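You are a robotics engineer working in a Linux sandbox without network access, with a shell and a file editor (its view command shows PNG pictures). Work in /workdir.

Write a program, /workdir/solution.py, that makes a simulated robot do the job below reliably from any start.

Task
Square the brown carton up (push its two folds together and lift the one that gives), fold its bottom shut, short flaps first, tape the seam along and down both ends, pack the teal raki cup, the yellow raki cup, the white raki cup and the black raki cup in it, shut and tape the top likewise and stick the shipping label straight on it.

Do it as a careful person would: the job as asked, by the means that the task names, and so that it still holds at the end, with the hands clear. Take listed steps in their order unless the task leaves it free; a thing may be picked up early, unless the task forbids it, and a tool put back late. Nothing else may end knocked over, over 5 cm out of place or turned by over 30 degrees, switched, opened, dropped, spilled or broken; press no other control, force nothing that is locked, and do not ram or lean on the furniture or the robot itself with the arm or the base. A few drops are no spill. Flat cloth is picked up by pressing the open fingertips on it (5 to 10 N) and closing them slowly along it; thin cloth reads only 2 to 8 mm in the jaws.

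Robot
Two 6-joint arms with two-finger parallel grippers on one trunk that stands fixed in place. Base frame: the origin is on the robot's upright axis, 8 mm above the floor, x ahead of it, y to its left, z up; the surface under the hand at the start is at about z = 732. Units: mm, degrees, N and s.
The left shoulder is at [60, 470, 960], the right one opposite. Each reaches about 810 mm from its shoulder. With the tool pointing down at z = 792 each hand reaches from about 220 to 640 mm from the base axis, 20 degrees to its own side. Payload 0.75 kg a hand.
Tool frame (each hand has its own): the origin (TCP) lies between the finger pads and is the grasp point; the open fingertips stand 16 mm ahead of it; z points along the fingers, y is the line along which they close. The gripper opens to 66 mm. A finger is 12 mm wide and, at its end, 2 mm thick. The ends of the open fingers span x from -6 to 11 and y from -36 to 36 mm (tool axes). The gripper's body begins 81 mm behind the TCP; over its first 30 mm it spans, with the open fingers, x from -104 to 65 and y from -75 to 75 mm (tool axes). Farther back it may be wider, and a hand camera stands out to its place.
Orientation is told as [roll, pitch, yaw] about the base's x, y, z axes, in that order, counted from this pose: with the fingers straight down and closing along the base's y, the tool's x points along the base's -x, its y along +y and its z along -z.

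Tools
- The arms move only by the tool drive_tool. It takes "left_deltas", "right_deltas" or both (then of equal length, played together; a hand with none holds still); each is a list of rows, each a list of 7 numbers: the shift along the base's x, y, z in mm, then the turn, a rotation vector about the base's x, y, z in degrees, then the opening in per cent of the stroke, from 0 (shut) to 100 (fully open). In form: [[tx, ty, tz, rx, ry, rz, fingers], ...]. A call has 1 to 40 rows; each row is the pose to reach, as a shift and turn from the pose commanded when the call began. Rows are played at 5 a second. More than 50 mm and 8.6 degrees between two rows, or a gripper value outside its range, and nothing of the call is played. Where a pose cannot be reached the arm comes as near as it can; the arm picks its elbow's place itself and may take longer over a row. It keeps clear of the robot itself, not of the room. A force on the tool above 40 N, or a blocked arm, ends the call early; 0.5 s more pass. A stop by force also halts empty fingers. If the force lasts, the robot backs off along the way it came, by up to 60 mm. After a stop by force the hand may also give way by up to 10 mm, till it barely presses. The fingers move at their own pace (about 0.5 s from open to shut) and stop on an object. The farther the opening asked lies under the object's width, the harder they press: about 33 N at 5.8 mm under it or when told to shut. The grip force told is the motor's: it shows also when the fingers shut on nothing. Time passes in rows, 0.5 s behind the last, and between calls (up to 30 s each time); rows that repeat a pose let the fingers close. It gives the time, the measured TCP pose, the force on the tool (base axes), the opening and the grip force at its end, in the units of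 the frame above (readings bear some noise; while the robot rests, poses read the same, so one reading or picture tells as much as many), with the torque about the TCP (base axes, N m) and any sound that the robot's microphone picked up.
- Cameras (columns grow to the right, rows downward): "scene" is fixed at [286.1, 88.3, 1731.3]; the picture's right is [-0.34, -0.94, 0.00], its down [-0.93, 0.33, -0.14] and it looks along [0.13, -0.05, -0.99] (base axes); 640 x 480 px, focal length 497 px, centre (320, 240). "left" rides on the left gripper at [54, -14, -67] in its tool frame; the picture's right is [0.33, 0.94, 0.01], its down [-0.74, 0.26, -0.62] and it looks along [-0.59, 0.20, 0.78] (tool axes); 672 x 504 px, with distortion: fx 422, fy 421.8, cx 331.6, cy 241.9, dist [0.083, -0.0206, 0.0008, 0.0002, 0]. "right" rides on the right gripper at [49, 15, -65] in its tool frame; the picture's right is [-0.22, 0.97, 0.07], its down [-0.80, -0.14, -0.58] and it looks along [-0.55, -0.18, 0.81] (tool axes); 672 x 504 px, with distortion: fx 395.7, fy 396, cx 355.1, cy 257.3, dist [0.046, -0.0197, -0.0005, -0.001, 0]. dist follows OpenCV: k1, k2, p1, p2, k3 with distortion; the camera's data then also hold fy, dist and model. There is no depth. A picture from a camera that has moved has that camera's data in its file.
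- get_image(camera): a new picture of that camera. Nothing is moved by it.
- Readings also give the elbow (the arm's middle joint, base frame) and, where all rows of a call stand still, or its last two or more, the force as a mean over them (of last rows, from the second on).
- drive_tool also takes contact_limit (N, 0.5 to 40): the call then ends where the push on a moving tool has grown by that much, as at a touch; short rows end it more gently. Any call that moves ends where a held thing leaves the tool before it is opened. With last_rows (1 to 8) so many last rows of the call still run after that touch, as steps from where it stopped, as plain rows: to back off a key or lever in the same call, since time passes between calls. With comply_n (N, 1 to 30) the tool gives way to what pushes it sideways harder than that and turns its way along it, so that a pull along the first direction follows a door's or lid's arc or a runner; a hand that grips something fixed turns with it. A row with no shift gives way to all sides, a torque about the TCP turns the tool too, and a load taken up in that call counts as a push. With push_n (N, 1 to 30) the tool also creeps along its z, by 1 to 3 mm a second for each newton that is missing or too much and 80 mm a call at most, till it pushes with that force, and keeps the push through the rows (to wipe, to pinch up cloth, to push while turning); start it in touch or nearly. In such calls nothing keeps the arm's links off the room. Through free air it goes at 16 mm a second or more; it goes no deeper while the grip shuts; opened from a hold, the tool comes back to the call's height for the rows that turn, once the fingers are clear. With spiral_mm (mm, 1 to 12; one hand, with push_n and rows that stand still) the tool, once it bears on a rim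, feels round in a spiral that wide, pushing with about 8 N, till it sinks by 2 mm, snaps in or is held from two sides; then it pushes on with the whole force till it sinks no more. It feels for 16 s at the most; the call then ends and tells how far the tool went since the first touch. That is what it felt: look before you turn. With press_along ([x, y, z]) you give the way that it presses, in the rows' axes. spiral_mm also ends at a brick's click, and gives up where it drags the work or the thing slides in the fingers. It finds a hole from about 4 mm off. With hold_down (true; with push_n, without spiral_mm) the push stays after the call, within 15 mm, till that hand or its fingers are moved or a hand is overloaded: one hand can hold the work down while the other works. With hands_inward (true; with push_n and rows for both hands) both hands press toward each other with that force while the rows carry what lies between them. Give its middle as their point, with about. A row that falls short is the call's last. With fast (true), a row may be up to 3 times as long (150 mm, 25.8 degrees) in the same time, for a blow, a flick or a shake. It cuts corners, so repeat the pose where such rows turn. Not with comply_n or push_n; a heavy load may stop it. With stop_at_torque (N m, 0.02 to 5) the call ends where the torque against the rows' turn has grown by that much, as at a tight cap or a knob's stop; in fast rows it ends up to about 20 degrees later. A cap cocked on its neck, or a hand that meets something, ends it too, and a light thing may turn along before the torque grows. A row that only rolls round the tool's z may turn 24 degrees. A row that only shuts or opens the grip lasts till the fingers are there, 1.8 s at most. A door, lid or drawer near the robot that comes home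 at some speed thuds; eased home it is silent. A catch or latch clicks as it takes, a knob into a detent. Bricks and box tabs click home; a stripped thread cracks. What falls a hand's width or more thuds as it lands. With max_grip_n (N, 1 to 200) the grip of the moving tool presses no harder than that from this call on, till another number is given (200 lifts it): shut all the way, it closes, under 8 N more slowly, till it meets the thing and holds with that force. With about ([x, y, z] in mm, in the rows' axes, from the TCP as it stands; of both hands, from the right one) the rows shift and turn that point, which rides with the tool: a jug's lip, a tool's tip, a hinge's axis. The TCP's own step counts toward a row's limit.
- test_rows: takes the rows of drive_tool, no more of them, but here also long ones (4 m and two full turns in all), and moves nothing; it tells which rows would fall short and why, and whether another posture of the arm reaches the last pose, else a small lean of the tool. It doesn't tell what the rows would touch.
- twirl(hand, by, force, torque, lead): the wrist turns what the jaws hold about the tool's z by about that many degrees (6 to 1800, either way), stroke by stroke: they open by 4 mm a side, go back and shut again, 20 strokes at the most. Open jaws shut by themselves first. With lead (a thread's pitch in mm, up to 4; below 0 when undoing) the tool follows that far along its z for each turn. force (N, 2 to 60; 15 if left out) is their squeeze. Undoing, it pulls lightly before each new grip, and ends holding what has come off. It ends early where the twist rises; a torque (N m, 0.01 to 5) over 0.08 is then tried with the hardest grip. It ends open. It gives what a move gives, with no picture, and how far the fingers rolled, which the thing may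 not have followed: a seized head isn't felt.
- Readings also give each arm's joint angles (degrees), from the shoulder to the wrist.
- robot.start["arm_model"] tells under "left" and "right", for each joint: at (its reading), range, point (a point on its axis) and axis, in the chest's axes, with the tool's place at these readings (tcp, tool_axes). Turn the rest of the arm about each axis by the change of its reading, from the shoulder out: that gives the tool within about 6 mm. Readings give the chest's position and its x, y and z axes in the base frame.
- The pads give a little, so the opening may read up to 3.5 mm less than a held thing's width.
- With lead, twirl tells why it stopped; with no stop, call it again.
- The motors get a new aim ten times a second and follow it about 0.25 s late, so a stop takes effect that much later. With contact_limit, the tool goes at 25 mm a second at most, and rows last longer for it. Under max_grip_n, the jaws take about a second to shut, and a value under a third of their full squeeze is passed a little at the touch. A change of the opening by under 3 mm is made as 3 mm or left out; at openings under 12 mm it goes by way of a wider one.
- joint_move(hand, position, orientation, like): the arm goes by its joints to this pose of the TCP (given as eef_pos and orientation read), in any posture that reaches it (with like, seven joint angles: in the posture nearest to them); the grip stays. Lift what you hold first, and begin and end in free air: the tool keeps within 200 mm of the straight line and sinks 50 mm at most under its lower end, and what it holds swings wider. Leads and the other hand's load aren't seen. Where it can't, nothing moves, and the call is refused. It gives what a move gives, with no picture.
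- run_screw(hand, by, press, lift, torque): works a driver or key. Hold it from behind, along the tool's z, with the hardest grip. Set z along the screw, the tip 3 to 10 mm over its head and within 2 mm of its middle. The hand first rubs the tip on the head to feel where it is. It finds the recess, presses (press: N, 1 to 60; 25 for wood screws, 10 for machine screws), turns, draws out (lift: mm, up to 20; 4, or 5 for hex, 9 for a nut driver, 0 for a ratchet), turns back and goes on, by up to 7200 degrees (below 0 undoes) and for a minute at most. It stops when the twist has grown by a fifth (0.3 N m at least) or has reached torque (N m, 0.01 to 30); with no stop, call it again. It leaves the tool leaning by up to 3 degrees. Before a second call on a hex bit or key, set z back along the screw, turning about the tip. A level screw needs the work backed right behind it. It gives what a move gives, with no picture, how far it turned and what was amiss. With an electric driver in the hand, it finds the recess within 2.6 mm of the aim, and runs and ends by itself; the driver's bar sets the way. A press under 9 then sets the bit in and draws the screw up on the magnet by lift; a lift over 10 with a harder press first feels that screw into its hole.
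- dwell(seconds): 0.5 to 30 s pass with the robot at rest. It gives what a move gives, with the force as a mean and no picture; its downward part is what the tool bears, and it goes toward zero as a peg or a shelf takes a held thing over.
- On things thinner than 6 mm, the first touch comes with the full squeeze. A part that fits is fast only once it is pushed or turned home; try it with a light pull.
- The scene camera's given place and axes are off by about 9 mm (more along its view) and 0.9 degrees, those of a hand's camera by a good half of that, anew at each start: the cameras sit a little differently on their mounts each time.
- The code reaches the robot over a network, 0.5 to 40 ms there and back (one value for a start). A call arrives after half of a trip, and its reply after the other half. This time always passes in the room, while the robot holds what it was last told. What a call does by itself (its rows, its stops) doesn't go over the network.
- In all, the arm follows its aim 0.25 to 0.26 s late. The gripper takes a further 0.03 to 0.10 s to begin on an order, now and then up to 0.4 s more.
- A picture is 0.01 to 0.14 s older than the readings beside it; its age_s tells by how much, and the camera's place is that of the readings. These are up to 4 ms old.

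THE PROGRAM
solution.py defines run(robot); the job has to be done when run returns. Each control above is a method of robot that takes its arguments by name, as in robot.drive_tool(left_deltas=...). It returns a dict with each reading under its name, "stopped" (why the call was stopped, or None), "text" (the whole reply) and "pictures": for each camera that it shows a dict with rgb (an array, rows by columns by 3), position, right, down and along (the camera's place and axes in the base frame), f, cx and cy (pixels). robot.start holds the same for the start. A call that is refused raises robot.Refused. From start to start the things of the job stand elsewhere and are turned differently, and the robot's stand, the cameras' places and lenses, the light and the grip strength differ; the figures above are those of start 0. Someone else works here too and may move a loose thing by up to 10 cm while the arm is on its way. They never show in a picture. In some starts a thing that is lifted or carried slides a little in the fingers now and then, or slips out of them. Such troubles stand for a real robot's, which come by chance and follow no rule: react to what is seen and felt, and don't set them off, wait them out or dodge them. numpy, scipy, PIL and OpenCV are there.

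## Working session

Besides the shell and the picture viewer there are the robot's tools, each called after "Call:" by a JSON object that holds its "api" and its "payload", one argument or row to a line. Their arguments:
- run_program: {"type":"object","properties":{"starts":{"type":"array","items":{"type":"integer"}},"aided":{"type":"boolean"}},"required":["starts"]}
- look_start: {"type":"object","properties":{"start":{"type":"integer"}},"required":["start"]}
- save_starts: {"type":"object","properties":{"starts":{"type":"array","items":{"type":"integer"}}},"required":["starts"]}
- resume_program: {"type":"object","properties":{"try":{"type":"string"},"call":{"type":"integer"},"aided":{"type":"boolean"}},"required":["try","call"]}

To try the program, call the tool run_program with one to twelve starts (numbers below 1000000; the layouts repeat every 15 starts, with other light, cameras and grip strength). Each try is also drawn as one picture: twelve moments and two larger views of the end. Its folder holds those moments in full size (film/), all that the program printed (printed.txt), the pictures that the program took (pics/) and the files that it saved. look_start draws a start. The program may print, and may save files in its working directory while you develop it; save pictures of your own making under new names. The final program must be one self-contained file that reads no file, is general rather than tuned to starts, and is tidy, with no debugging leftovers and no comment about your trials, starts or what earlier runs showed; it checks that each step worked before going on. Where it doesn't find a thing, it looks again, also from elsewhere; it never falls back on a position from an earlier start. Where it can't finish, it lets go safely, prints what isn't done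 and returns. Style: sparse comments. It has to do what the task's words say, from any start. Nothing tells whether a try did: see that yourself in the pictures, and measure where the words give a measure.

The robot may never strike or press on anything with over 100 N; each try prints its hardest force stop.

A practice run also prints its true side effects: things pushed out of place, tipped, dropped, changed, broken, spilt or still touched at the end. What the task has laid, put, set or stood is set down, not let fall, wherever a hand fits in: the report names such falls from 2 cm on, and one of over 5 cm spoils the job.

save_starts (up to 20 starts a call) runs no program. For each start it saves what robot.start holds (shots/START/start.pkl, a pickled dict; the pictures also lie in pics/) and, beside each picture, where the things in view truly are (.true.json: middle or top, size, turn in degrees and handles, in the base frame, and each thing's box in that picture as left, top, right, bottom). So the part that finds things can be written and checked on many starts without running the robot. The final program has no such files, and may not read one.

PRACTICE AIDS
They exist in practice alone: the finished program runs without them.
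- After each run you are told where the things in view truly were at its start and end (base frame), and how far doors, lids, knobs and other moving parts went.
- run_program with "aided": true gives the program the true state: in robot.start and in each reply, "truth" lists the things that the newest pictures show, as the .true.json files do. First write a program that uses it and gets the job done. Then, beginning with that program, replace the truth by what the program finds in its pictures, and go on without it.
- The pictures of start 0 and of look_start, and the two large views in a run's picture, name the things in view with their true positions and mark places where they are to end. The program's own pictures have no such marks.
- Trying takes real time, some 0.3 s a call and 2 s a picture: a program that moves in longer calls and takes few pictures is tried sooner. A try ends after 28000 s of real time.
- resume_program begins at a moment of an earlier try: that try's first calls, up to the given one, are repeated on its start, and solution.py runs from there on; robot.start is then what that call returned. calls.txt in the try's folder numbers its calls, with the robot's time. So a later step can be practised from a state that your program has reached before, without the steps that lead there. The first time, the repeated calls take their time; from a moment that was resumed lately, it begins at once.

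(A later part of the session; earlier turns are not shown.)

```bash
cd /workdir && cat src/60_holds.py src/70_bench.py src/80_job.py
```

```text
# ------------------------------------------------- how the hands take hold

GUN_HOLDS = {pitch: shift(0, 0, vec(110, 0)) @ frame([49, 0, 0], [cos(pitch), 0, -sin(pitch)], X)
             for pitch in (57, 49, 66, 75, 85)}
GUN_DROOPED = frame([46, 0, -2], [cos(36), 0, -sin(36)], X)
GUN_SHAPE = np.array([[x, 0, 0, 18] for x in range(-50, 70, 25)] + [[205, -15, 0, 27], [234, -33, 0, 20]]
                     + [[130 + 30 * cos(a), 26 + 30 * sin(a), 0, 33] for a in range(0, 360, 60)])

# Opening the carton: shear, push, lean of the left and of the right hand.
OPENING = np.array([[14, 10, 32, 20], [22, 8, 32, 20], [30, 6, 32, 25], [42, 4, 32, 30], [56, 3, 42, 35],
                    [72, 3, 42, 35]])
# The roller's way: along the seam, above the top, the gun's lean, its push along and up.
TAPE_UP = np.array([[-110, -15, -31, 3, 3], [-110, 8, -28, 3, 3], [-107, 25, -24, 2, 2], [-85, 25, -22, 3, 1],
                    [-85, 12, -20, 1, -3], [-85, 12, -20, 0, -12]])
TAPE_ON = np.array([[-70, 12, -5, 3, -8], [-30, 12, 10, 3, -8], [0, 12, 20, 3, -8], [50, 12, 30, 3, -8],
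                    [92, 12, 45, 3, -8], [108, 14, 58, 3, 0], [117, 0, 66, 1, -3], [110, -12, 66, -4, -3],
                    [110, -30, 66, -4, -3], [110, -48, 66, -4, -3]])


def poke(base, u, w, side, lean, opening, tilt=0):
    """A hand leaning in from one side (1: right), its lower fingertip u along and w above the base."""
    return base @ shift(u, 0, w) @ turn(0, tilt) @ pointing([0, 0, 0], 90 + 90 * side, 90 - lean, 90 * side) \
        @ shift(0, opening / 2, 0)


def left_fold(base, lean=32, gap=0, up=0):
    return poke(base, -LENGTH / 2 - 1 - gap, 3 + up, -1, lean, 0)


def right_fold(base, shear, lean=20, tilt=0, gap=0, up=0):
    return poke(base, LENGTH / 2 + WIDTH * cos(shear) + gap, 4 + WIDTH * sin(shear) + up, 1, lean, STROKE, tilt)


def lip_pinch(carton, slant, fold=0, pitch=0, back=0):
    """The fingers on both faces of the open back flap, in its middle."""
    hand = frame([0, 0, 0], [-sin(slant), -cos(slant), 0], X) @ shift(0, 0, -back)
    return carton.flap(BACK, fold) @ shift(0, 56, 0) @ turn(0, pitch) @ hand


def dab(arm, points):
    """The fingertips on the points, as steeply as the arm can reach them."""
    out = (points - arm.shoulder)[..., :2]
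    return pointing(points, atan2(out[..., 1], out[..., 0]), np.interp(norm(out), [590, 650, 700, 750], [78, 63, 51, 37]))


def tipping(start, end, angles, foot, lift):
    """Poses of a carton that goes from one spot to another as it tips (0: mouth up, 90: lying, 180: mouth down)."""
    spots = np.concatenate([[start], between(start, end, len(angles) - 1)])
    heights = np.maximum(foot * cos(angles), -OPEN_HEIGHT * cos(angles)) + (WIDTH / 2 + CARD) * sin(angles)
    return spots @ shift(0, 0, heights + lift) @ turn(0, angles)


def short_push(carton, side, fold, radius=55, lean=None, gap=0):
    """Both fingertips on the outside of a short flap."""
    lean = np.interp(fold, [0, 90], [55, 35]) if lean is None else lean
    out = carton.wall(side)[:3, 2]
    return frame(at(carton.flap(side, fold), [0, radius, 4 + gap]), -out * sin(lean) - Z * cos(lean), out) @ shift(-TIP)


def short_span(carton, fold, gap=0):
    """From above, with one fingertip on each short flap."""
    x, y = carton.pose[:3, 0], carton.pose[:3, 1]
    return frame(at(carton.flap(LEFT, fold), [0, 62.5, 2 + gap]) + 34 * x - 5 * y, -Z, y) @ shift(-TIP)


def long_pinch(carton, side, fold, back=0):
    """The fingers on both faces of a long flap, near its corner."""
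    return carton.flap(side, fold) @ frame([77, 52, 0], [-sin(55), -cos(55), 0], -Y) @ shift(0, 0, -back)


def clasp(carton, side, around, slant, gap=0):
    """Both fingertips on the outside of a short wall."""
    return carton.wall(side) @ pointing([0, 0, CARD / 2 + gap + 6 * sin(slant)], around, 90 - slant)


def seam_of(carton):
    """The frame in the middle of the shut mouth, its x toward the left wall."""
    return carton.pose @ place(0, 0, SHUT_HEIGHT, 180)


def gun_on(seam, s, h, lean):
    return seam @ shift(s, 0, h) @ turn(1, lean) @ frame([0, 0, 0], Y, -Z) @ shift(-ROLLER)


def cup_pinch(side, tilt):
    """The fingers on both sides of a cup's wall, toward the cup's y (side 1) or -y."""
    return shift(0, 19.5 * side, CUP_HEIGHT - 1) @ turn(1, 180 - tilt) @ shift(-TIP[0], 0, 0)


def cup_berth(carton, u, w):
    """A cup's way down to its quarter of the carton, leaning so that the gripper misses the flaps."""
    spot = carton.pose @ place(34 * u, 30 * w, 6 - SHUT_HEIGHT, 90 * w)
    return spot @ shift(0, 0, vec(180, 110, 25, 3)) @ turn(0, -6 * u * w) @ turn(1, vec(6, 3, 0, 0))
# -------------------------------------------------------- what stands where

CUPS = ("teal", "yellow", "white", "black")
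MAP_CELL = 4
MAP = level(0, half=(270, 680), cell=MAP_CELL)
# A point of the table and where to look at it from.
TABLE_LOOKS = {
    "left": [(450, 560, -60, -30, 310), (450, 390, -60, 40, 300), (440, 200, -80, 130, 300), (440, 60, 60, 160, 260)],
    "right": [(400, -420, -40, -20, 310), (440, -270, -60, -80, 300), (330, -120, 0, -120, 290),
              (520, -120, -130, -140, 280), (440, 100, -40, -170, 290)]}


class Bench(Motion):
    """Knows where the things on the table are, and keeps that up by looking."""

    def __init__(self, robot):
        super().__init__(robot)
        self.table = 742.0
        self.carton = self.bare = None
        self.things = {}

    def put(self, name, pose):
        self.things[name] = pose
        self.room[name] = [box(pose, *b) for b in {"gun": GUN_BOXES, "label": FEEDER_BOXES}.get(name, CUP_BOXES)]

    def put_carton(self, carton):
        self.carton, self.room["carton"] = carton, carton.panels()

    def put_table(self, top, leaflet, half_width):
        self.room["table"] = [box(np.eye(4), [100, -1900, 600], [1200, 1900, top])]
        self.room["leaflet"] = [box(leaflet @ turn(1, -LEAFLET_SLOPE), [0, -half_width, -200], [400, half_width, 0])]

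    def rest(self, *arms):
        for arm in arms or self.arms:
            self.go(arm, REST, STROKE)

    def scan(self, arms):
        views = []
        for arm in arms:
            views += [self.look(arm, vec(x, y, self.table), vec(*eye)) for x, y, *eye in TABLE_LOOKS[arm.name]]
            self.rest(arm)
        return views

    def survey(self):
        self.put_table(845, shift(530, 290, 700), 620)
        for arm in self.arms:
            self.anchor(arm)
        self.rest()
        views, slanted = self.scan(self.arms), []
        for arm in self.arms:
            for q in SURVEY[arm.name]:
                self.go(arm, vec(*q))
                slanted.append(self.picture(arm))
            self.rest(arm)
        leaflet = find_leaflet(calibrate(self.arms, views + slanted))
        self.put_table(self.table, leaflet, 300)
        base, fit = find_flat_carton(views, self.backdrop(), self.table, 6)
        if fit < 0.85:
            raise Failed("the flat carton is not to be seen")
        self.table = base[2, 3] + 1
        self.put_table(self.table, leaflet, 300)
        self.put_carton(Carton.lying(shift(Z) @ base, FLAT))
        for name in ("gun", "label") + CUPS:
            if not self.spot(name, views + slanted, level(self.table)):
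                self.seek(name, self.right)
        points = MAP + self.table * Z
        known = gap_to(self.obstacles(("table", "leaflet", "trunk", "label")), points + 5 * Z) < 25
        self.bare = ndimage.binary_closing(bare_table(views + slanted, points) | known, iterations=4)

    def backdrop(self):
        """What may show brown without being the carton: the leaflet and the floor before the table."""
        return self.room["leaflet"] + [box(np.eye(4), [-900, -2000, 700], [230, 2000, self.table - 10])]

    def spot(self, name, views, points):
        """Notes the thing's place if the views show it at one of the points of the table."""
        if name == "gun":
            pose, fit = find_gun(views, points)
        elif name == "label":
            pose, fit = find_label(views, points + LABEL_LIES * Z)
        else:
            pose, fit = find_cup(views, points, name, self.room["gun"] + self.room["label"] + self.room["leaflet"])
        self.robot.log('spot', name, len(views), fmt(pose), round(fit, 2), off(self, name, pose))  # DEV
        if fit > 0.2:
            self.put(name, pose)
        return fit > 0.2

    def around(self, name):
        return level(self.table, origin(self.things[name])[:2], (300, 300) if name == "gun" else (170, 170))

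    def seek(self, name, arm):
        """Looks for a thing from above its last place, then all over the table."""
        if name in self.things:
            middle = np.mean(corners(self.room[name]), (0, 1))
            views = [self.look(arm, middle, vec(x, -80 * arm.sign, 270)) for x in (-100, 20)]
            if self.spot(name, views, self.around(name)):
                return
        self.rest()
        if not self.spot(name, self.scan(self.arms), level(self.table)):
            raise Failed(f"the {name} is not to be seen")

    def approach(self, name, arm, holds, opening, rolls=(0,)):
        """Brings the hand before a thing, ready for one of the holds {key: poses in the thing's frame}."""
        for _ in range(5):
            thing = self.things[name]
            key = self.reach(arm, {k: thing @ poses for k, poses in holds.items()}, opening, (name,), rolls)
            if not self.spot(name, [self.picture(arm)], self.around(name)):
                self.seek(name, arm)
            elif distance(thing, self.things[name]) < 15:
                return key
        raise Failed(f"the {name} does not stay in its place")

    def see_carton(self, guesses, shear=0, folds=0, arms=None):
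        """Finds the carton anew, near one of the guesses; its shear and folds may differ by about that much."""
        middle = origin(guesses[0].pose)
        for wander, back in ((0, 60), (120, 130), (240, 0)):
            views = [self.look(arm, middle, vec(-back, -200 * arm.sign, 270)) for arm in arms or self.arms]
            carton, fit = fit_carton(views, self.backdrop(), guesses, (15, 15, 0, 6, shear, folds), wander)
            self.robot.log('carton', fmt(carton.pose), carton.shear, carton.folds, round(fit, 2), coff(self, carton))  # DEV
            if fit > 0.85:
                return self.put_carton(carton)
        raise Failed("the carton does not look as it should")

    def spare(self, points, busy, ignore):
        """How far points of the table are from its edge, from things on it and from the busy boxes."""
        cells = (points[..., :2] - MAP[0, 0, :2]) / MAP_CELL
        bare = ndimage.map_coordinates(ndimage.distance_transform_edt(self.bare), np.moveaxis(cells, -1, 0), order=1)
        return np.minimum(MAP_CELL * bare, gap_to(self.obstacles(("table", "trunk") + ignore) + busy, points))
# ----------------------------------------------------------------- the job

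# Where on the table both arms can do each kind of work: x, y, heading.
FOLDING, TAPING, PACKING = (385, 70, -100), (400, 70, -135), (350, -5, -105)
FLAT_EDGE = rectangle(-95, -117, 235, 117, 6)[::4]
ON_CARTON = ("carton", "table", "arm")


def raising(lying, spot, slant):
    """The poses of a hand that comes to the lying carton's flap (three), bends it up and stands the carton on the spot."""
    start, angles = place(*origin(lying.pose)[:2], spot[2, 3], heading(lying.pose)), np.linspace(90, 0, 7)
    way = tipping(start, spot, angles, SHUT_HEIGHT if lying.sealed else OPEN_HEIGHT, 8 * (angles < 70))
    return np.r_[shift(0, 0, vec(25, -10, 0)) @ lip_pinch(lying, slant, 0, 35, vec(60, 45, 0)),
                 lip_pinch(lying.but(pose=way), slant, np.minimum(55 - angles, 0))]


class Job(Bench):
    def station(self, spot):
        return place(spot[0], spot[1], self.table, spot[2])

    def flat_at(self, spots):
        return place(spots[..., 0], spots[..., 1], self.table, spots[..., 2])

    def flat_spot(self):
        return np.r_[origin(self.carton.base)[:2], wrap(heading(self.carton.base) + 110) - 110]

    def slid(self, base, shear):
        """While it opens, the carton is pushed on to where the right hand can reach over it."""
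        excess = np.clip(norm((origin(base) - self.right.shoulder)[:2]) - 680, 0, 150)
        return base @ shift(np.interp(shear, [22, 72], [0, excess]), 0, 0)

    def squaring(self, base):
        """The outermost poses of the left and of the right hand while they open the carton."""
        half, end = self.slid(base, 42), self.slid(base, 90)
        return ([left_fold(base, gap=12, up=70), left_fold(base, gap=12), left_fold(half), left_fold(end, 42),
                 left_fold(end, 42, 20, 25)],
                [right_fold(base, FLAT, gap=15, up=70), right_fold(base, FLAT, gap=15), right_fold(half, 42, 30),
                 right_fold(end, 90, 35, 10), right_fold(end, 145, 42, 10)])

    def squaring_spot(self):
        """The nearest spot for the flat carton where it can be opened and stood up."""
        here = self.flat_spot()
        spots = grid(np.arange(380, 481, 15), np.arange(100, 341, 20), np.arange(-130, -87, 7)).reshape(-1, 3)
        rated = []
        for spot in np.vstack([here, spots]):
            base, loose = self.flat_at(spot), ON_CARTON + CUPS + ("gun",)
            ease = gap_to(self.obstacles(loose), at(base, FLAT_EDGE)).min() - 10
            works = list(zip(self.arms, self.squaring(base), (0, STROKE)))
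            works += [(self.left, raising(Carton.lying(self.slid(base, 90), 90), self.station(FOLDING), 35), 30)]
            for arm, poses, opening in works:
                if ease > 0:
                    ease = min(ease, self.rate(arm, poses, opening, loose)[0])
            cramped = gap_to(self.room["gun"], at(base, rectangle(-260, -65, -95, 65, 30))).min() < 0
            effort = norm((spot - here) * [1, 1, 2])
            rated.append((min(ease, 10) - 3 * cramped - 3 * (effort > 0) - effort / 100, spot))
        self.robot.log('squaring', here, rated[0][0], max(rated, key=lambda r: r[0]))  # DEV
        return max(rated, key=lambda r: r[0])[1]

    def flat_way(self, goal, ignore):
        """Spots by which the flat carton gets to the goal."""
        here = self.flat_spot()
        detours = here + (goal - here) * self.random.uniform(0, 1, (400, 3)) + self.random.normal(0, [45, 45, 0], (400, 3))
        boxes = self.obstacles(ON_CARTON + ignore)
        for wanted in (25, 15, 5):
            nodes = route(here, goal, detours, vec(1, 1, 2.5),
                          lambda spots: gap_to(boxes, at(self.flat_at(spots), FLAT_EDGE)).min(-1), wanted)
            if nodes is not None:
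                return np.vstack([here] + [np.linspace(a, b, int(norm((b - a) * [1, 1, 2.5]) / 15) + 2)[1:]
                                           for a, b in zip(nodes, nodes[1:])])
        raise Failed("the flat carton is hemmed in")

    def make_room(self):
        goal = self.squaring_spot()
        way = self.flat_at(self.flat_way(goal, CUPS + ("gun",)))
        busy = [box(base, [-105, -127, 0], [245, 127, 100]) for base in way]
        busy += [box(way[-1], [-250, -60, 0], [340, 60, 100]), box(self.station(PACKING), [-115, -95, 0], [115, 95, 100])]
        busy += [box(self.station(spot), [-190, -110, 0], [130, 130, 100]) for spot in (FOLDING, TAPING)]
        for name in sorted(CUPS, key=lambda name: self.things[name][1, 3]):
            if gap_to(busy, origin(self.things[name])) < CUP_RADIUS or not self.packable(self.things[name], CUPS):
                self.park_cup(name, busy)
        if (gap_to(busy, at(self.things["gun"], GUN_SHAPE[:, :3])) < GUN_SHAPE[:, 3]).any():
            self.park_gun(busy)
        self.drag(goal)

    # The cups

    def packable(self, foot, ignore):
        holds = foot @ turn(2, np.arange(0, 360, 60))[:, None] @ shift(0, 0, vec(0, 90)) @ cup_pinch(1, 15)
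        return any(self.rate(arm, poses, 30, ON_CARTON + ignore, (0,))[0] > 12 for poses in holds for arm in self.arms)

    def park_cup(self, name, busy):
        foot = origin(self.things[name])
        arm = min(self.arms, key=lambda arm: norm(foot - arm.shoulder) + 150 * (arm is self.left))
        spots = level(self.table, (430, 80), (170, 540), 20).reshape(-1, 3)
        spots = spots[norm((spots - arm.shoulder)[:, :2]) < 600]
        worth = self.spare(spots + 25 * Z, busy, (name,)).clip(None, 60) - 0.08 * norm(spots - foot)
        spots = itertools.islice((s for s in spots[np.argsort(-worth)] if self.packable(shift(s), (name,))), 2)
        ways = [place(*spot, yaw) @ shift(0, 0, vec(40, 12, 1)) for spot in spots for yaw in range(0, 360, 30)]
        self.shift_cup(name, [(arm, 1, tilt, ways) for tilt in (15, 25, 35)])

    def shift_cup(self, name, plans):
        """Carries a cup by the easiest of the plans (arm, side, tilt, ways down to its new place)."""
        def holds(grip):
            return {yaw: turn(2, yaw) @ shift(0, 0, vec(60, 0)) @ grip for yaw in range(0, 360, 20)}

        def ease(plan):
            arm, side, tilt, ways = plan
            grip = cup_pinch(side, tilt)
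            picks = [self.things[name] @ poses for poses in holds(grip).values()]
            return min(8, *(max(self.rate(arm, poses, 30, (name, "arm"), (0,))[0] for poses in choices)
                            for choices in (picks, [way @ grip for way in ways])))

        arm, side, tilt, ways = max(plans, key=ease)
        grip = cup_pinch(side, tilt)
        yaw = self.approach(name, arm, holds(grip), 30)
        pinch = self.things[name] @ turn(2, yaw) @ grip
        self.move(arm.to([shift(0, 0, 30) @ pinch, pinch]), step=6)
        self.grip([arm], 0, max_grip_n=15)
        self.robot.log('cup', name, arm.name, tilt, yaw, arm.width)  # DEV
        if arm.width < 2.5:
            raise Failed(f"the {name} cup was missed")
        arm.held_shape = np.array([[*at(inv(grip), [0, 0, z]), 25] for z in (17, 33)])
        del self.room[name]
        self.move(arm.to(shift(0, 0, 40) @ pinch), step=8)
        way = ways[self.reach(arm, {k: way @ grip for k, way in enumerate(ways)}, 0, ("table",), (0,), 4)]
        self.move(arm.to(way[1:-1] @ grip), step=10)
        self.move(arm.to(way[-1] @ grip), step=3)
        self.grip([arm], 22)
        arm.held_shape = np.zeros((0, 4))
        self.put(name, shift(origin(way[-1])))
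        self.move(arm.to(shift(0, 0, 20) @ way[-2::-1] @ grip), step=10)

    # The tape gun

    def park_gun(self, busy):
        spots = grid(np.arange(280, 461, 20), np.arange(300, 641, 20), [self.table + GUN_LIES], np.arange(-30, 61, 10))
        poses = place(*spots.reshape(-1, 4).T)
        spare = (self.spare(at(poses, GUN_SHAPE[3:, :3]), busy, ("gun",)) - GUN_SHAPE[3:, 3]).min(1)
        spare = np.minimum(spare, gap_to(busy, at(poses, [-50, 0, 0])) - 18)
        worth = spare.clip(None, 20) - 0.05 * np.array([distance(pose, self.things["gun"]) for pose in poses])
        for pose in poses[np.argsort(-worth)]:
            if self.rate(self.left, pose @ GUN_HOLDS[57], 50, ("gun", "arm"), (0,))[0] > 8:
                self.take_gun()
                return self.lay_gun(pose)
        raise Failed("there is no room for the tape gun")

    def take_gun(self):
        arm = self.left
        pitch = self.approach("gun", arm, GUN_HOLDS, 50)
        grip = self.things["gun"] @ GUN_HOLDS[pitch][1]
        self.move(arm.to([shift(0, 0, 45) @ grip, grip]), step=8)
        self.grip([arm], 0, max_grip_n=200)
        self.robot.log('gun', pitch, arm.width)  # DEV
        if not 17 < arm.width < 26:
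            raise Failed("the tape gun was missed")
        del self.room["gun"]
        arm.load = (4, vec(40, -15, 55))
        arm.held_shape = np.c_[at(inv(GUN_DROOPED), GUN_SHAPE[:, :3]), GUN_SHAPE[:, 3]]
        self.move(arm.to(shift(0, 0, 2 * pitch + 10) @ grip), step=6)

    def lay_gun(self, pose):
        arm = self.left
        ways = {pitch: shift(0, 0, vec(2 * (pitch - 49), 1)) @ pose @ hold for pitch, hold in GUN_HOLDS.items()}
        way = ways[self.reach(arm, ways, 0, ("table", "carton", "leaflet"), (0,), 4)]
        self.move(arm.to(way[1]), step=4)
        arm.load, arm.held_shape = None, np.zeros((0, 4))
        self.grip([arm], 50)
        self.put("gun", pose)
        self.move(arm.to(way[0]), step=10)

    # The carton

    def drag(self, goal):
        """Slides the flat carton to the goal under two fingertips."""
        dots = grid([-60, 0, 70, 140, 200], [-80, 0, 80], [9]).reshape(-1, 3)
        apart, lopsided = norm(dots[:, None] - dots), norm((dots[:, None] + dots) / 2 - dots.mean(0))
        for _ in range(8):
            if norm((self.flat_spot() - goal) * [1, 1, 2.5]) < 15:
                return
            way = self.flat_at(self.flat_way(goal, ()))
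            poses = {arm: dab(arm, np.swapaxes(at(way, dots), 0, 1)) for arm in self.arms}
            free, shapes = (apart > 150)[..., None], []
            for arm, axis in zip(self.arms, (1, 0)):
                q = np.expand_dims(arm.ik(poses[arm], 1), axis)
                free = free & (arm.margin(q) > 4) & (self.clearance(arm, q, 0, ON_CARTON) > 8)
                shapes.append(arm.shape(q, 0))
            count = np.cumprod(free & (shape_gap(*shapes) > 20), 2).sum(2)
            pair = np.unravel_index((count + apart / 200 - lopsided / 40).argmax(), count.shape)
            self.robot.log('drag', self.flat_spot(), goal, dots[list(pair)].ravel(), count[pair], len(way))  # DEV
            if count[pair] < 2:
                break
            slides = {arm: poses[arm][k, :count[pair]] for arm, k in zip(self.arms, pair)}
            for arm, slide in slides.items():
                self.reach(arm, np.r_[shift(0, 0, 45) @ slide[:1], slide], 0, ON_CARTON)
            self.move(*[arm.to(shift(0, 0, 12) @ slide[0]) for arm, slide in slides.items()], step=10)
            self.move(*[arm.to(slide[0], push=-5 * Z) for arm, slide in slides.items()], step=3)
            self.move(*[arm.to(slide[1:], push=2 * unit(np.diff(at(slide, TIP), axis=0)) - 5 * Z)
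                        for arm, slide in slides.items()], step=8)
            rep(self, 'dragged')  # DEV
            self.move(*[arm.to([arm.target, shift(0, 0, 45) @ arm.target]) for arm in self.arms], step=10)
            self.put_carton(Carton.lying(way[count[pair] - 1], FLAT))
            self.see_carton([self.carton])
        raise Failed("the flat carton does not go where it can be opened")

    def feel(self, arm, pose):
        """Sets the fingertips on the table at the pose and tells by how much they stay above it."""
        self.move(arm.to(shift(0, 0, 12) @ pose), step=12)
        self.move(arm.to(shift(0, 0, -3) @ pose, push=-2 * Z), step=2)
        return (origin(arm.pose) - origin(pose))[2]

    def trim(self, arm, pose):
        """Brings the hand to the pose's height to within half a millimetre."""
        aim = pose
        for _ in range(4):
            self.move(arm.to(aim), step=3)
            miss = (origin(pose) - origin(arm.pose))[2]
            self.robot.log('trim', miss)  # DEV
            if abs(miss) < 0.5:
                break
            aim = shift(0, 0, 0.8 * miss) @ aim
        return aim[2, 3] - pose[2, 3]

    def square(self):
        left, right = self.arms
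        base = self.carton.base
        for arm, poses, opening in zip(self.arms, self.squaring(base), (0, STROKE)):
            self.reach(arm, poses, opening, ON_CARTON)
        low = self.feel(left, left_fold(base, gap=10, up=-2))
        low += self.trim(left, left_fold(base, gap=8, up=low))
        high = self.feel(right, right_fold(base, 0, gap=15, up=-3.3))
        high += self.trim(right, right_fold(base, FLAT, gap=8, up=high))
        self.robot.log('felt', low, high)  # DEV

        def push(shear, force, left_lean=32, right_lean=20, step=4):
            squeeze = force * along(base, [cos(0.42 * shear), 0, sin(0.42 * shear)])
            now = self.slid(base, shear)
            self.move(left.to(left_fold(now, left_lean, up=low), push=squeeze * [1, 1, 0]),
                      right.to(right_fold(now, shear, right_lean, up=high), push=-squeeze), step=step)
            rep(self, f'push {shear} {force} {at(inv(base) @ left.pose, TIP)} {at(inv(base) @ right.pose, TIP + Y * 33 * -np.sign(right.pose[2, 1]))}')  # DEV

        push(FLAT, 0, step=2)
        for shear, force in ((FLAT, 3), (FLAT, 6), (3, 9), (5, 12), (7, 13)):
            push(shear, force, step=2)
        for row in OPENING:
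            push(*row)
        base = self.slid(base, 90)
        for shear in (80, 88, 95):
            self.move(left.to(left_fold(base, 42, up=low + shear - 75), push=2 * base[:3, 0]),
                      right.to(right_fold(base, shear, 35, 10, up=high), push=along(base, [-3, 0, -6])), step=5)
        rep(self, 'upright')  # DEV
        self.move(left.to([left_fold(base, 42, 25, 25), left_fold(base, 42, 170, 170)]), step=12)
        arc = [right_fold(base, shear, 42, 10, up=high) for shear in range(95, 146, 10)]
        for _ in range(4):
            self.move(right.to(arc[1:], push=along(base, [-1, 0, -6])), step=7)
            self.move(right.to(arc[-2::-1], push=-4 * Z), step=7)
            rep(self, 'cycle')  # DEV
        self.move(right.to([right_fold(base, shear, 38, 10, up=high + up) for shear, up in ((90, 2), (84, 2), (82, 40))]), step=4)
        self.put_carton(Carton.lying(base, 89))
        self.see_carton([self.carton], shear=8)

    def stand_up(self, spot):
        arm, lying = self.left, self.carton
        ways = {slant: raising(lying, self.station(spot), slant) for slant in (30, 40, 15, 0)}
        way = ways[self.reach(arm, ways, 30, ("carton", "arm"))]
        self.move(arm.to(way[1:3]), step=7)
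        self.grip([arm], 0, max_grip_n=15)
        rep(self, 'lip', arm)  # DEV
        self.rest(self.right)
        for pose in way[3:]:
            self.move(arm.to(pose), step=7)
            rep(self, 'raise', arm)  # DEV
        self.move(arm.to(shift(0, 0, -8) @ way[-1]), step=2)
        self.grip([arm], 24)
        self.move(arm.to(way[-1] @ shift(0, 0, -60)), step=10)
        self.put_carton(lying.but(pose=self.station(spot) @ shift(0, 0, SHUT_HEIGHT if lying.sealed else OPEN_HEIGHT)))
        self.see_carton([self.carton], shear=4, folds=4)
```

```bash
cd /workdir && cat dev/hooks.py dev/build.py dev/o.sh dev/ed.py dev/data.py dev/dry.py; echo ------; cat exp/x.py exp/all.py
```

```text
# dev helpers, appended to the built program in experiments
import os, sys, json, pickle, time
np.set_printoptions(precision=1,suppress=True,linewidth=220)
MOTION=[]; STATE={}
_take=Motion.take
def _t(m,r): MOTION[:]=[m]; return _take(m,r)
Motion.take=_t
class Spy:
    def __init__(s,robot):
        s.r=robot; s.start=robot.start; s.Refused=robot.Refused; s.n=0; s.truth={}; s.last=robot.start; s.note(robot.start); s.f=open('out.txt','w',buffering=1); s.k=0; s.name=None; s.stops=''
    def note(s,r):
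        s.fresh={t['name'].replace('brown carton ',''):t for t in r.get('truth',[]) or []}; s.truth.update(s.fresh)
    def dump(s):
        if MOTION: os.makedirs('st',exist_ok=True); pickle.dump(({k:v for k,v in MOTION[-1].__dict__.items() if k not in('robot','left','right','arms','carton')},[a.__dict__ for a in MOTION[-1].arms],getattr(MOTION[-1],'carton',None) and vars(MOTION[-1].carton),STATE,s.n,s.truth),open(f'st/{s.n}.pkl','wb'))
    def log(s,*a): print(f'#{s.n}',*a,file=s.f)
    def __getattr__(s,name):
        fn=getattr(s.r,name)
        def call(**kw):
            s.dump(); s.n+=1; r=fn(**kw); s.note(r)
            if 'clock' in r: s.last=r
            ex=[l for l in r['text'].split('\n') if not l.startswith(('left_','right_','chest','clock','taken','stops so far')) and 'joints allow' not in l]
            if ex and name!='test_rows': s.log('>>',' | '.join(ex)[:230])
            if name=='get_image':
                c=r['pictures'][kw['camera']]; os.makedirs('my',exist_ok=True); nm=f"my/{s.n:03d}_{s.name or ''}{kw['camera'][0]}"; s.name=None
                cv2.imwrite(nm+'.png',c['rgb'][:,:,::-1])
                d={k:(v.tolist() if isinstance(v,np.ndarray) else v) for k,v in c.items() if k!='rgb'}; d['camera']=kw['camera']
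                d['state']={k:v for k,v in s.last.items() if k not in('pictures','text','truth','arm_model')}; d['truth']=s.fresh
                json.dump(d,open(nm+'.json','w'))
            return r
        return call
    def pic(s,cam,name=''):
        s.name=name+'_'; return s.get_image(camera=cam)
    def angles(s):
        g=lambda n:('%4.0f'%s.fresh[n]['now'] if n in s.fresh else '   ?')
        return 'wall'+g('right wall')+g('left wall')+g('back wall')+' bot LRFB'+''.join(g(k+' bottom flap') for k in('left','right','front','back'))+' top'+''.join(g(k+' top flap') for k in('left','right','front','back'))
    def box(s): return truth_box(s.fresh)
def truth_box(F):
    th=F['right wall']['now'] if 'right wall' in F else F['left wall']['now'] if 'left wall' in F else 180-F['back wall']['now'] if 'back wall' in F else 90
    c,n=np.cos(np.radians(th)),np.sin(np.radians(th)); d=np.array([c,0,n]); o=np.array([n,0,-c])*1.75
    A=np.array([-95,0,3.5]);B=np.array([95,0,3.5]); P=[];Q=[]
    M={('right wall','pivot'):B,('back wall','pivot'):B+140*d,('left wall','pivot'):A+140*d,('right wall','centre'):B+70*d+o,('left wall','centre'):A+70*d-o,('back wall','centre'):140*d+[0,0,5.25],('brown carton','centre'):[0,0,1.75]}
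    for e,sg in(('top',1),('bottom',-1)):
        v=np.array([0,sg,0.])
        M[f'front {e} flap','pivot']=45.7*v+[0,0,1.75]; M[f'back {e} flap','pivot']=45.7*v+140*d+[0,0,5.25]
        M[f'left {e} flap','pivot']=41.7*v+A+70*d-o; M[f'right {e} flap','pivot']=41.7*v+B+70*d+o
    for (k,f),p in M.items():
        if k in F: P.append(p);Q.append(F[k][f])
    if len(P)<3: return None,th
    P=np.array(P,float);Q=np.array(Q,float); R=Rotation.align_vectors(Q-Q.mean(0),P-P.mean(0))[0].as_matrix()
    T=np.eye(4);T[:3,:3]=R;T[:3,3]=Q.mean(0)-R@P.mean(0); return T,th
def fmt(T): return 'None' if T is None else f"{T[:3,3].round().astype(int)}{Rotation.from_matrix(T[:3,:3]).as_euler('xyz',degrees=True).round().astype(int)}"
def report(spy,m,tag,*arms):
    s=' '.join(f"{a.name[0].upper()} e{difference(a.target,a.pose)[:3].round().astype(int)} F{a.force.round().astype(int)} w{a.width:.0f}" for a in arms)
    spy.log(tag,spy.angles(),fmt(spy.box()[0]),s)
def rect(v,T,ra,rb,s=3,step=20,gam=1.):
    A,B=np.meshgrid(np.arange(ra[0],ra[1],1/s),np.arange(rb[1],rb[0],-1/s))
    im=v.sample(at(T,np.stack([A,B,0*A],-1)),v.rgb)[:,:,::-1]; im=(255*(im/255.)**gam).astype(np.uint8).copy(); ov=im.copy()
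    for x in range(int(np.ceil(ra[0]/step))*step,ra[1],step):
        k=int((x-ra[0])*s); cv2.line(ov,(k,0),(k,9999),(0,255,0)); [cv2.putText(i,str(x),(k+2,12),0,.4,(255,0,0)) for i in(ov,im)]
    for y in range(int(np.ceil(rb[0]/step))*step,rb[1],step):
        k=int((rb[1]-y)*s); cv2.line(ov,(0,k),(9999,k),(0,255,0)); [cv2.putText(i,str(y),(2,k-2),0,.4,(255,0,0)) for i in(ov,im)]
    return cv2.addWeighted(im,.7,ov,.3,0)

NAMES=['front','right','back','left']
def true_carton(F,top=False):
    T,th=truth_box(F)
    if T is None: return None
    P=T@shift(70*cos(th),0,3.5+70*sin(th))@turn(0,90)
    g=lambda s,e:F.get(f'{NAMES[s]} {e} flap',{}).get('now',0)
    if top: return Carton(P@turn(0,180),180-th,[g(s,'top') for s in(2,1,0,3)],True)
    return Carton(P,th,[g(s,'bottom') for s in range(4)])
_st=pickle.load(open('/workdir/shots/7/start.pkl','rb'))
def loadview(png,arms):
    d=json.load(open(png[:-4]+'.json')); d['rgb']=cv2.imread(png)[:,:,::-1].copy(); cam=d['camera']
    for a in arms.values(): a.read(d['state'])
    v=View(d,arms[cam],arms['left' if cam=='right' else 'right']); v.truth=d.get('truth'); v.name=os.path.basename(png)[:-4]; v.state=d.get('state'); return v
def newarms(): return {n:Arm(n,_st) for n in('left','right')}
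MOUNT={n:Arm(n,_st).mount for n in('left','right')}
def restore(robot,name,call,cls=None):
    spy=Spy(robot); job,arms,c,extra,spy.n,spy.truth=pickle.load(open(f'/workdir/runs/{name}/st/{call}.pkl','rb')); STATE.update(extra)
    first=robot.start; spy.start=_st; m=(cls or Job)(spy); spy.start=first; m.__dict__.update(job); m.carton=c and Carton(**c); MOTION[:]=[m]
    for a,d in zip(m.arms,arms): a.__dict__.update(d)
    return spy,m
def draw(v,lines,col=(0,255,0),im=None,k=1):
    if im is None: im=cv2.resize(v.rgb[:,:,::-1],None,fx=k,fy=k,interpolation=cv2.INTER_CUBIC)
    k=len(im)/len(v.rgb)
    for l in lines: cv2.polylines(im,[np.int32(((v.project(l)+.5)*k-.5)*16)],False,col,1,cv2.LINE_AA,4)
    return im
def wire(boxes): return [at(p,np.array([[-1,-1,0],[1,-1,0],[1,1,0],[-1,1,0],[-1,-1,0]])*h) for p,h in boxes]
def true_pose(T,name):
    t=T.get({'gun':'red tape gun','label':'shipping label'}.get(name,name+' raki cup'))
    if not t: return None
    if name=='gun': return place(*t['centre'],t['yaw'])@shift(-92.7,-17.6,0)
    if name=='label': return place(*t['centre'],wrap(t['yaw']+90,180))
    return shift(*t['centre'][:2],t['foot_top_z'][0])
def gauge(m):
    if 'g' not in STATE:
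        c=true_carton(m.robot.truth); STATE['g']=m.carton.pose@inv(c.pose) if c else np.eye(4)
        STATE['g']=shift(origin(m.carton.pose)-origin(c.pose)) if c else np.eye(4)
    return STATE['g']
def off(m,name,pose):
    t=true_pose(m.robot.truth,name)
    return None if t is None or pose is None else difference(gauge(m)@t,pose)[[0,1,2,5]]
def coff(m,c):
    t=true_carton(m.robot.fresh,STATE.get('top',False))
    return t and f"off{difference(gauge(m)@t.pose,c.pose)} true {t.shear:.0f} {t.folds}"
def rep(m,tag,*arms): report(m.robot,m,tag,*(arms or m.arms))
import sys,glob
parts=[''.join(l for l in open(f) if len(sys.argv)>1 or '# DEV' not in l).strip('\n') for f in sorted(glob.glob('/workdir/src/*.py'))]
if len(sys.argv)>1: parts+=[open('/workdir/dev/hooks.py').read()]+[open(f).read() for f in sys.argv[1:]]
open('/workdir/solution.py','w').write('\n\n\n'.join(parts)+'\n')
open('/workdir/dev/lib.py','w').write('\n\n\n'.join([open(f).read() for f in sorted(glob.glob('/workdir/src/*.py'))]+[open('/workdir/dev/hooks.py').read()]))
#!/bin/bash
# usage: o.sh run_glob [from-section] : compact log
for d in /workdir/runs/$1; do echo "--- $(basename $d)"; sed -n "/===== ${2:-}/,\$p" $d/out.txt | sed -E 's/ +/ /g; s/\[ /[/g; s/ \]/]/g; s/ (bot LRFB|top)( (-?[01]|\?)){4}//g; s/np.float64//g'; grep -A30 Traceback $d/printed.txt | tail -6; done
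def sub(p,*pairs):
    p='/workdir/'+p; s=open(p).read()
    for a,b in pairs:
        assert a in s,(p,a); s=s.replace(a,b)
    open(p,'w').write(s)
def cut(p,start,end,new=''):
    p='/workdir/'+p; s=open(p).read(); i=s.index(start); j=s.index(end,i+1) if end else len(s)
    open(p,'w').write(s[:i]+new+s[j:])
import sys,time,glob; sys.path.insert(0,'/workdir/dev')
from lib import *
from mont import mont
import lib; sys.modules['__main__'].Arm=Arm
def data(s):
    arms,V,P,e,T=pickle.load(open(f'/workdir/dev/ck/cal{s}.pkl','rb'))
    for f in sorted(glob.glob(f'/workdir/shots/{s}/pics/*.true.json')):
        for t in json.load(open(f))['things']: T.setdefault(t['name'].replace('brown carton ',''),t)
    for v in V: v.develop()
    return arms,V,P,e,T
def truez(T): return truth_box(T)[0][2,3]
def show(ims,cols,scale=1.,names=None,to='a'): mont(ims,f'/workdir/view/{to}.png',cols,scale,names or [str(k) for k in range(len(ims))])
class FakeRobot:
    start=pickle.load(open('/workdir/shots/7/start.pkl','rb')); Refused=KeyboardInterrupt; truth={}
    def log(s,*a): print(*a)
def state(run,call=None,cls=None):
    "the job as it was after that call, without a robot"
    run=glob.glob(f'/workdir/runs/{run}')[0]; calls=sorted(int(f[:-4]) for f in os.listdir(run+'/st')); call=calls[-1] if call is None else max(c for c in calls if c<=call)
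    job,arms,c,extra,n,truth=pickle.load(open(f'{run}/st/{call}.pkl','rb')); r=FakeRobot(); r.truth=truth
    m=(cls or getattr(lib,'Job',Bench))(r); m.__dict__.update(job); m.carton=c and Carton(**c); lib.STATE.clear(); lib.STATE.update(extra); m.dir=run
    for a,d in zip(m.arms,arms): a.__dict__.update(d)
    return m
def views(m,lo=0,hi=9999): return [loadview(f,{a.name:a for a in m.arms}) for f in sorted(glob.glob(m.dir+'/my/*.png'),key=lambda f:int(os.path.basename(f).split('_')[0])) if lo<=int(os.path.basename(f).split('_')[0])<=hi]
# offline: the job's planning with a robot that follows exactly and things that stay put
exec(open('/workdir/dev/data.py').read())
class Ideal(FakeRobot):
    fresh={}
    def __getattr__(s,n): return lambda **k:dict(stopped=None,text='')
class Dry(Job):
    def take(m,r): return r
    def play(m,paths,**k):
        Job.play(m,paths,**k)
        for a in m.arms: a.q=a.goal; a.width=a.opening or (22 if k.get('max_grip_n')==200 else 4)
    def picture(m,a): return None
    def spot(m,*a): return True
    def see_carton(m,guesses,shear=0,folds=0,arms=None):
        for a in arms or m.arms: m.face(a,origin(guesses[0].pose),vec(-60,-200*a.sign,270))
        m.put_carton(guesses[0])
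    def trim(m,a,p): return 0
lib.rep=lambda *a:0
def dry(run,call=None):
    m=state(run,call,Dry); t=m.robot.truth; m.robot=Ideal(); m.robot.truth=t; m.room['trunk']=Motion(FakeRobot).room['trunk']; return m
def why(m,a,p,o=24,ig=(),rolls=(0,180)):
    p=np.array(p); e,q0=m.rate(a,p,o,ig,rolls)
    if e>12: return '%3d     '%e
    if a.fk(q0)[:3,0]@p[0][:3,0]<0: p=p@turn(2,180)
    q=a.ik(p,np.sign(q0[4])); sh=a.shape(q,o); g={n:(gap_to(b,sh[0])-sh[1]).min(-1) for n,b in m.room.items() if n not in ig}; n=min(g,key=lambda n:g[n].min())
    mg=np.minimum(q-LIMITS[:,0],LIMITS[:,1]-q)
    return '%3d%-5s'%(max(e,-99),n[:3]+str(g[n].argmin()) if g[n].min()<e+3 else 'j%d@%d'%(mg.min(0).argmin(),mg.min(1).argmin()) if mg.min()<e+3 else 'sg%d'%np.abs(q[:,4]).argmin())
def dry_layout(s):
    f=f'/workdir/dev/ck/d{s}.pkl'
    if not os.path.exists(f):
        arms,V,P,e,T=data(s); pickle.dump((find_leaflet(P),T,bare_table(V,MAP+truez(T)*Z)),open(f,'wb'))
    lf,T,bare=pickle.load(open(f,'rb')); m=Dry(Ideal()); m.table=truez(T); m.put_table(m.table,lf,300); m.put_carton(true_carton(T))
    for a in m.arms: a.goal=a.q=REST; a.anchored=True
    for n in('gun','label')+CUPS: m.put(n,true_pose(T,n))
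    m.bare=ndimage.binary_closing(bare|(gap_to(m.obstacles(("table","leaflet","trunk","label")),MAP+(m.table+5)*Z)<25),iterations=4); return m
------
def run(robot):
    spy,m=restore(robot,'066_start6',171); L,R=m.arms; base=m.carton.base
    def P(u,w,side,lean,g): return poke(base,u,w,side,lean,-g-4)
    lf=lambda gap=0,up=0,lean=45,g=0:P(-95-gap,(g+4)*sin(lean)+up,-1,lean,g)
    rf=lambda gap=0,up=0,lean=45,g=8:P(235+gap,(g+4)*sin(lean)+up,1,lean,g)
    m.reach(L,[lf(10,50),lf()],0,ON_CARTON); m.reach(R,[rf(10,50),rf()],20,ON_CARTON); u=base[:3,0]
    for g,lean in((11,45),(5,45),(8,45),(8,38)):
        m.move(L.to(lf(10,10)),R.to(rf(10,15),20),step=10); m.grip([R],g); g=R.width
        m.move(L.to(lf(8,-2),push=-2*Z),R.to(rf(8,-2,lean,g),push=-2*Z),step=2)
        for f in(2,5,7,9,11,13,15):
            m.move(L.to(lf(0,-2),push=f*u-2*Z),R.to(rf(0,-2 if f<6 else 6,lean,g),push=-f*u-2*Z*(f<6)),step=2); m.take(spy.dwell(seconds=.5))
            a,b=at(inv(base)@L.pose,TIP),at(inv(base)@R.pose,TIP)
            spy.log(f'g{g} {lean} f{f} wall',spy.box()[1],a,b,'w',R.width,'F',(L.force@u).round(),(R.force@u).round())
            if spy.box()[1]>4: break
        m.move(L.to(lf(0,-2)),R.to(rf(0,0,lean,g)),step=2); m.move(L.to(lf(10,0)),R.to(rf(10,0,lean,g)),step=2); spy.log('rest',spy.box()[1])
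        if spy.box()[1]>3: break
def guarded(spy,m,steps):
    import traceback
    try:
        for name,step in steps:
            spy.log('=====',name,'t',spy.last['clock']); step()
    except Failed as e: spy.log('FAILED',e,[f.name+str(f.lineno) for f in traceback.extract_tb(e.__traceback__)][1:]); spy.pic('scene','fail')
    spy.log('END t',spy.last['clock'],'cpu',round(time.process_time())); spy.dump()
def run(robot):
    spy=Spy(robot); m=Job(spy)
    guarded(spy,m,[('survey',m.survey),('room',m.make_room),('square',m.square),('stand',lambda:m.stand_up(FOLDING))])
```

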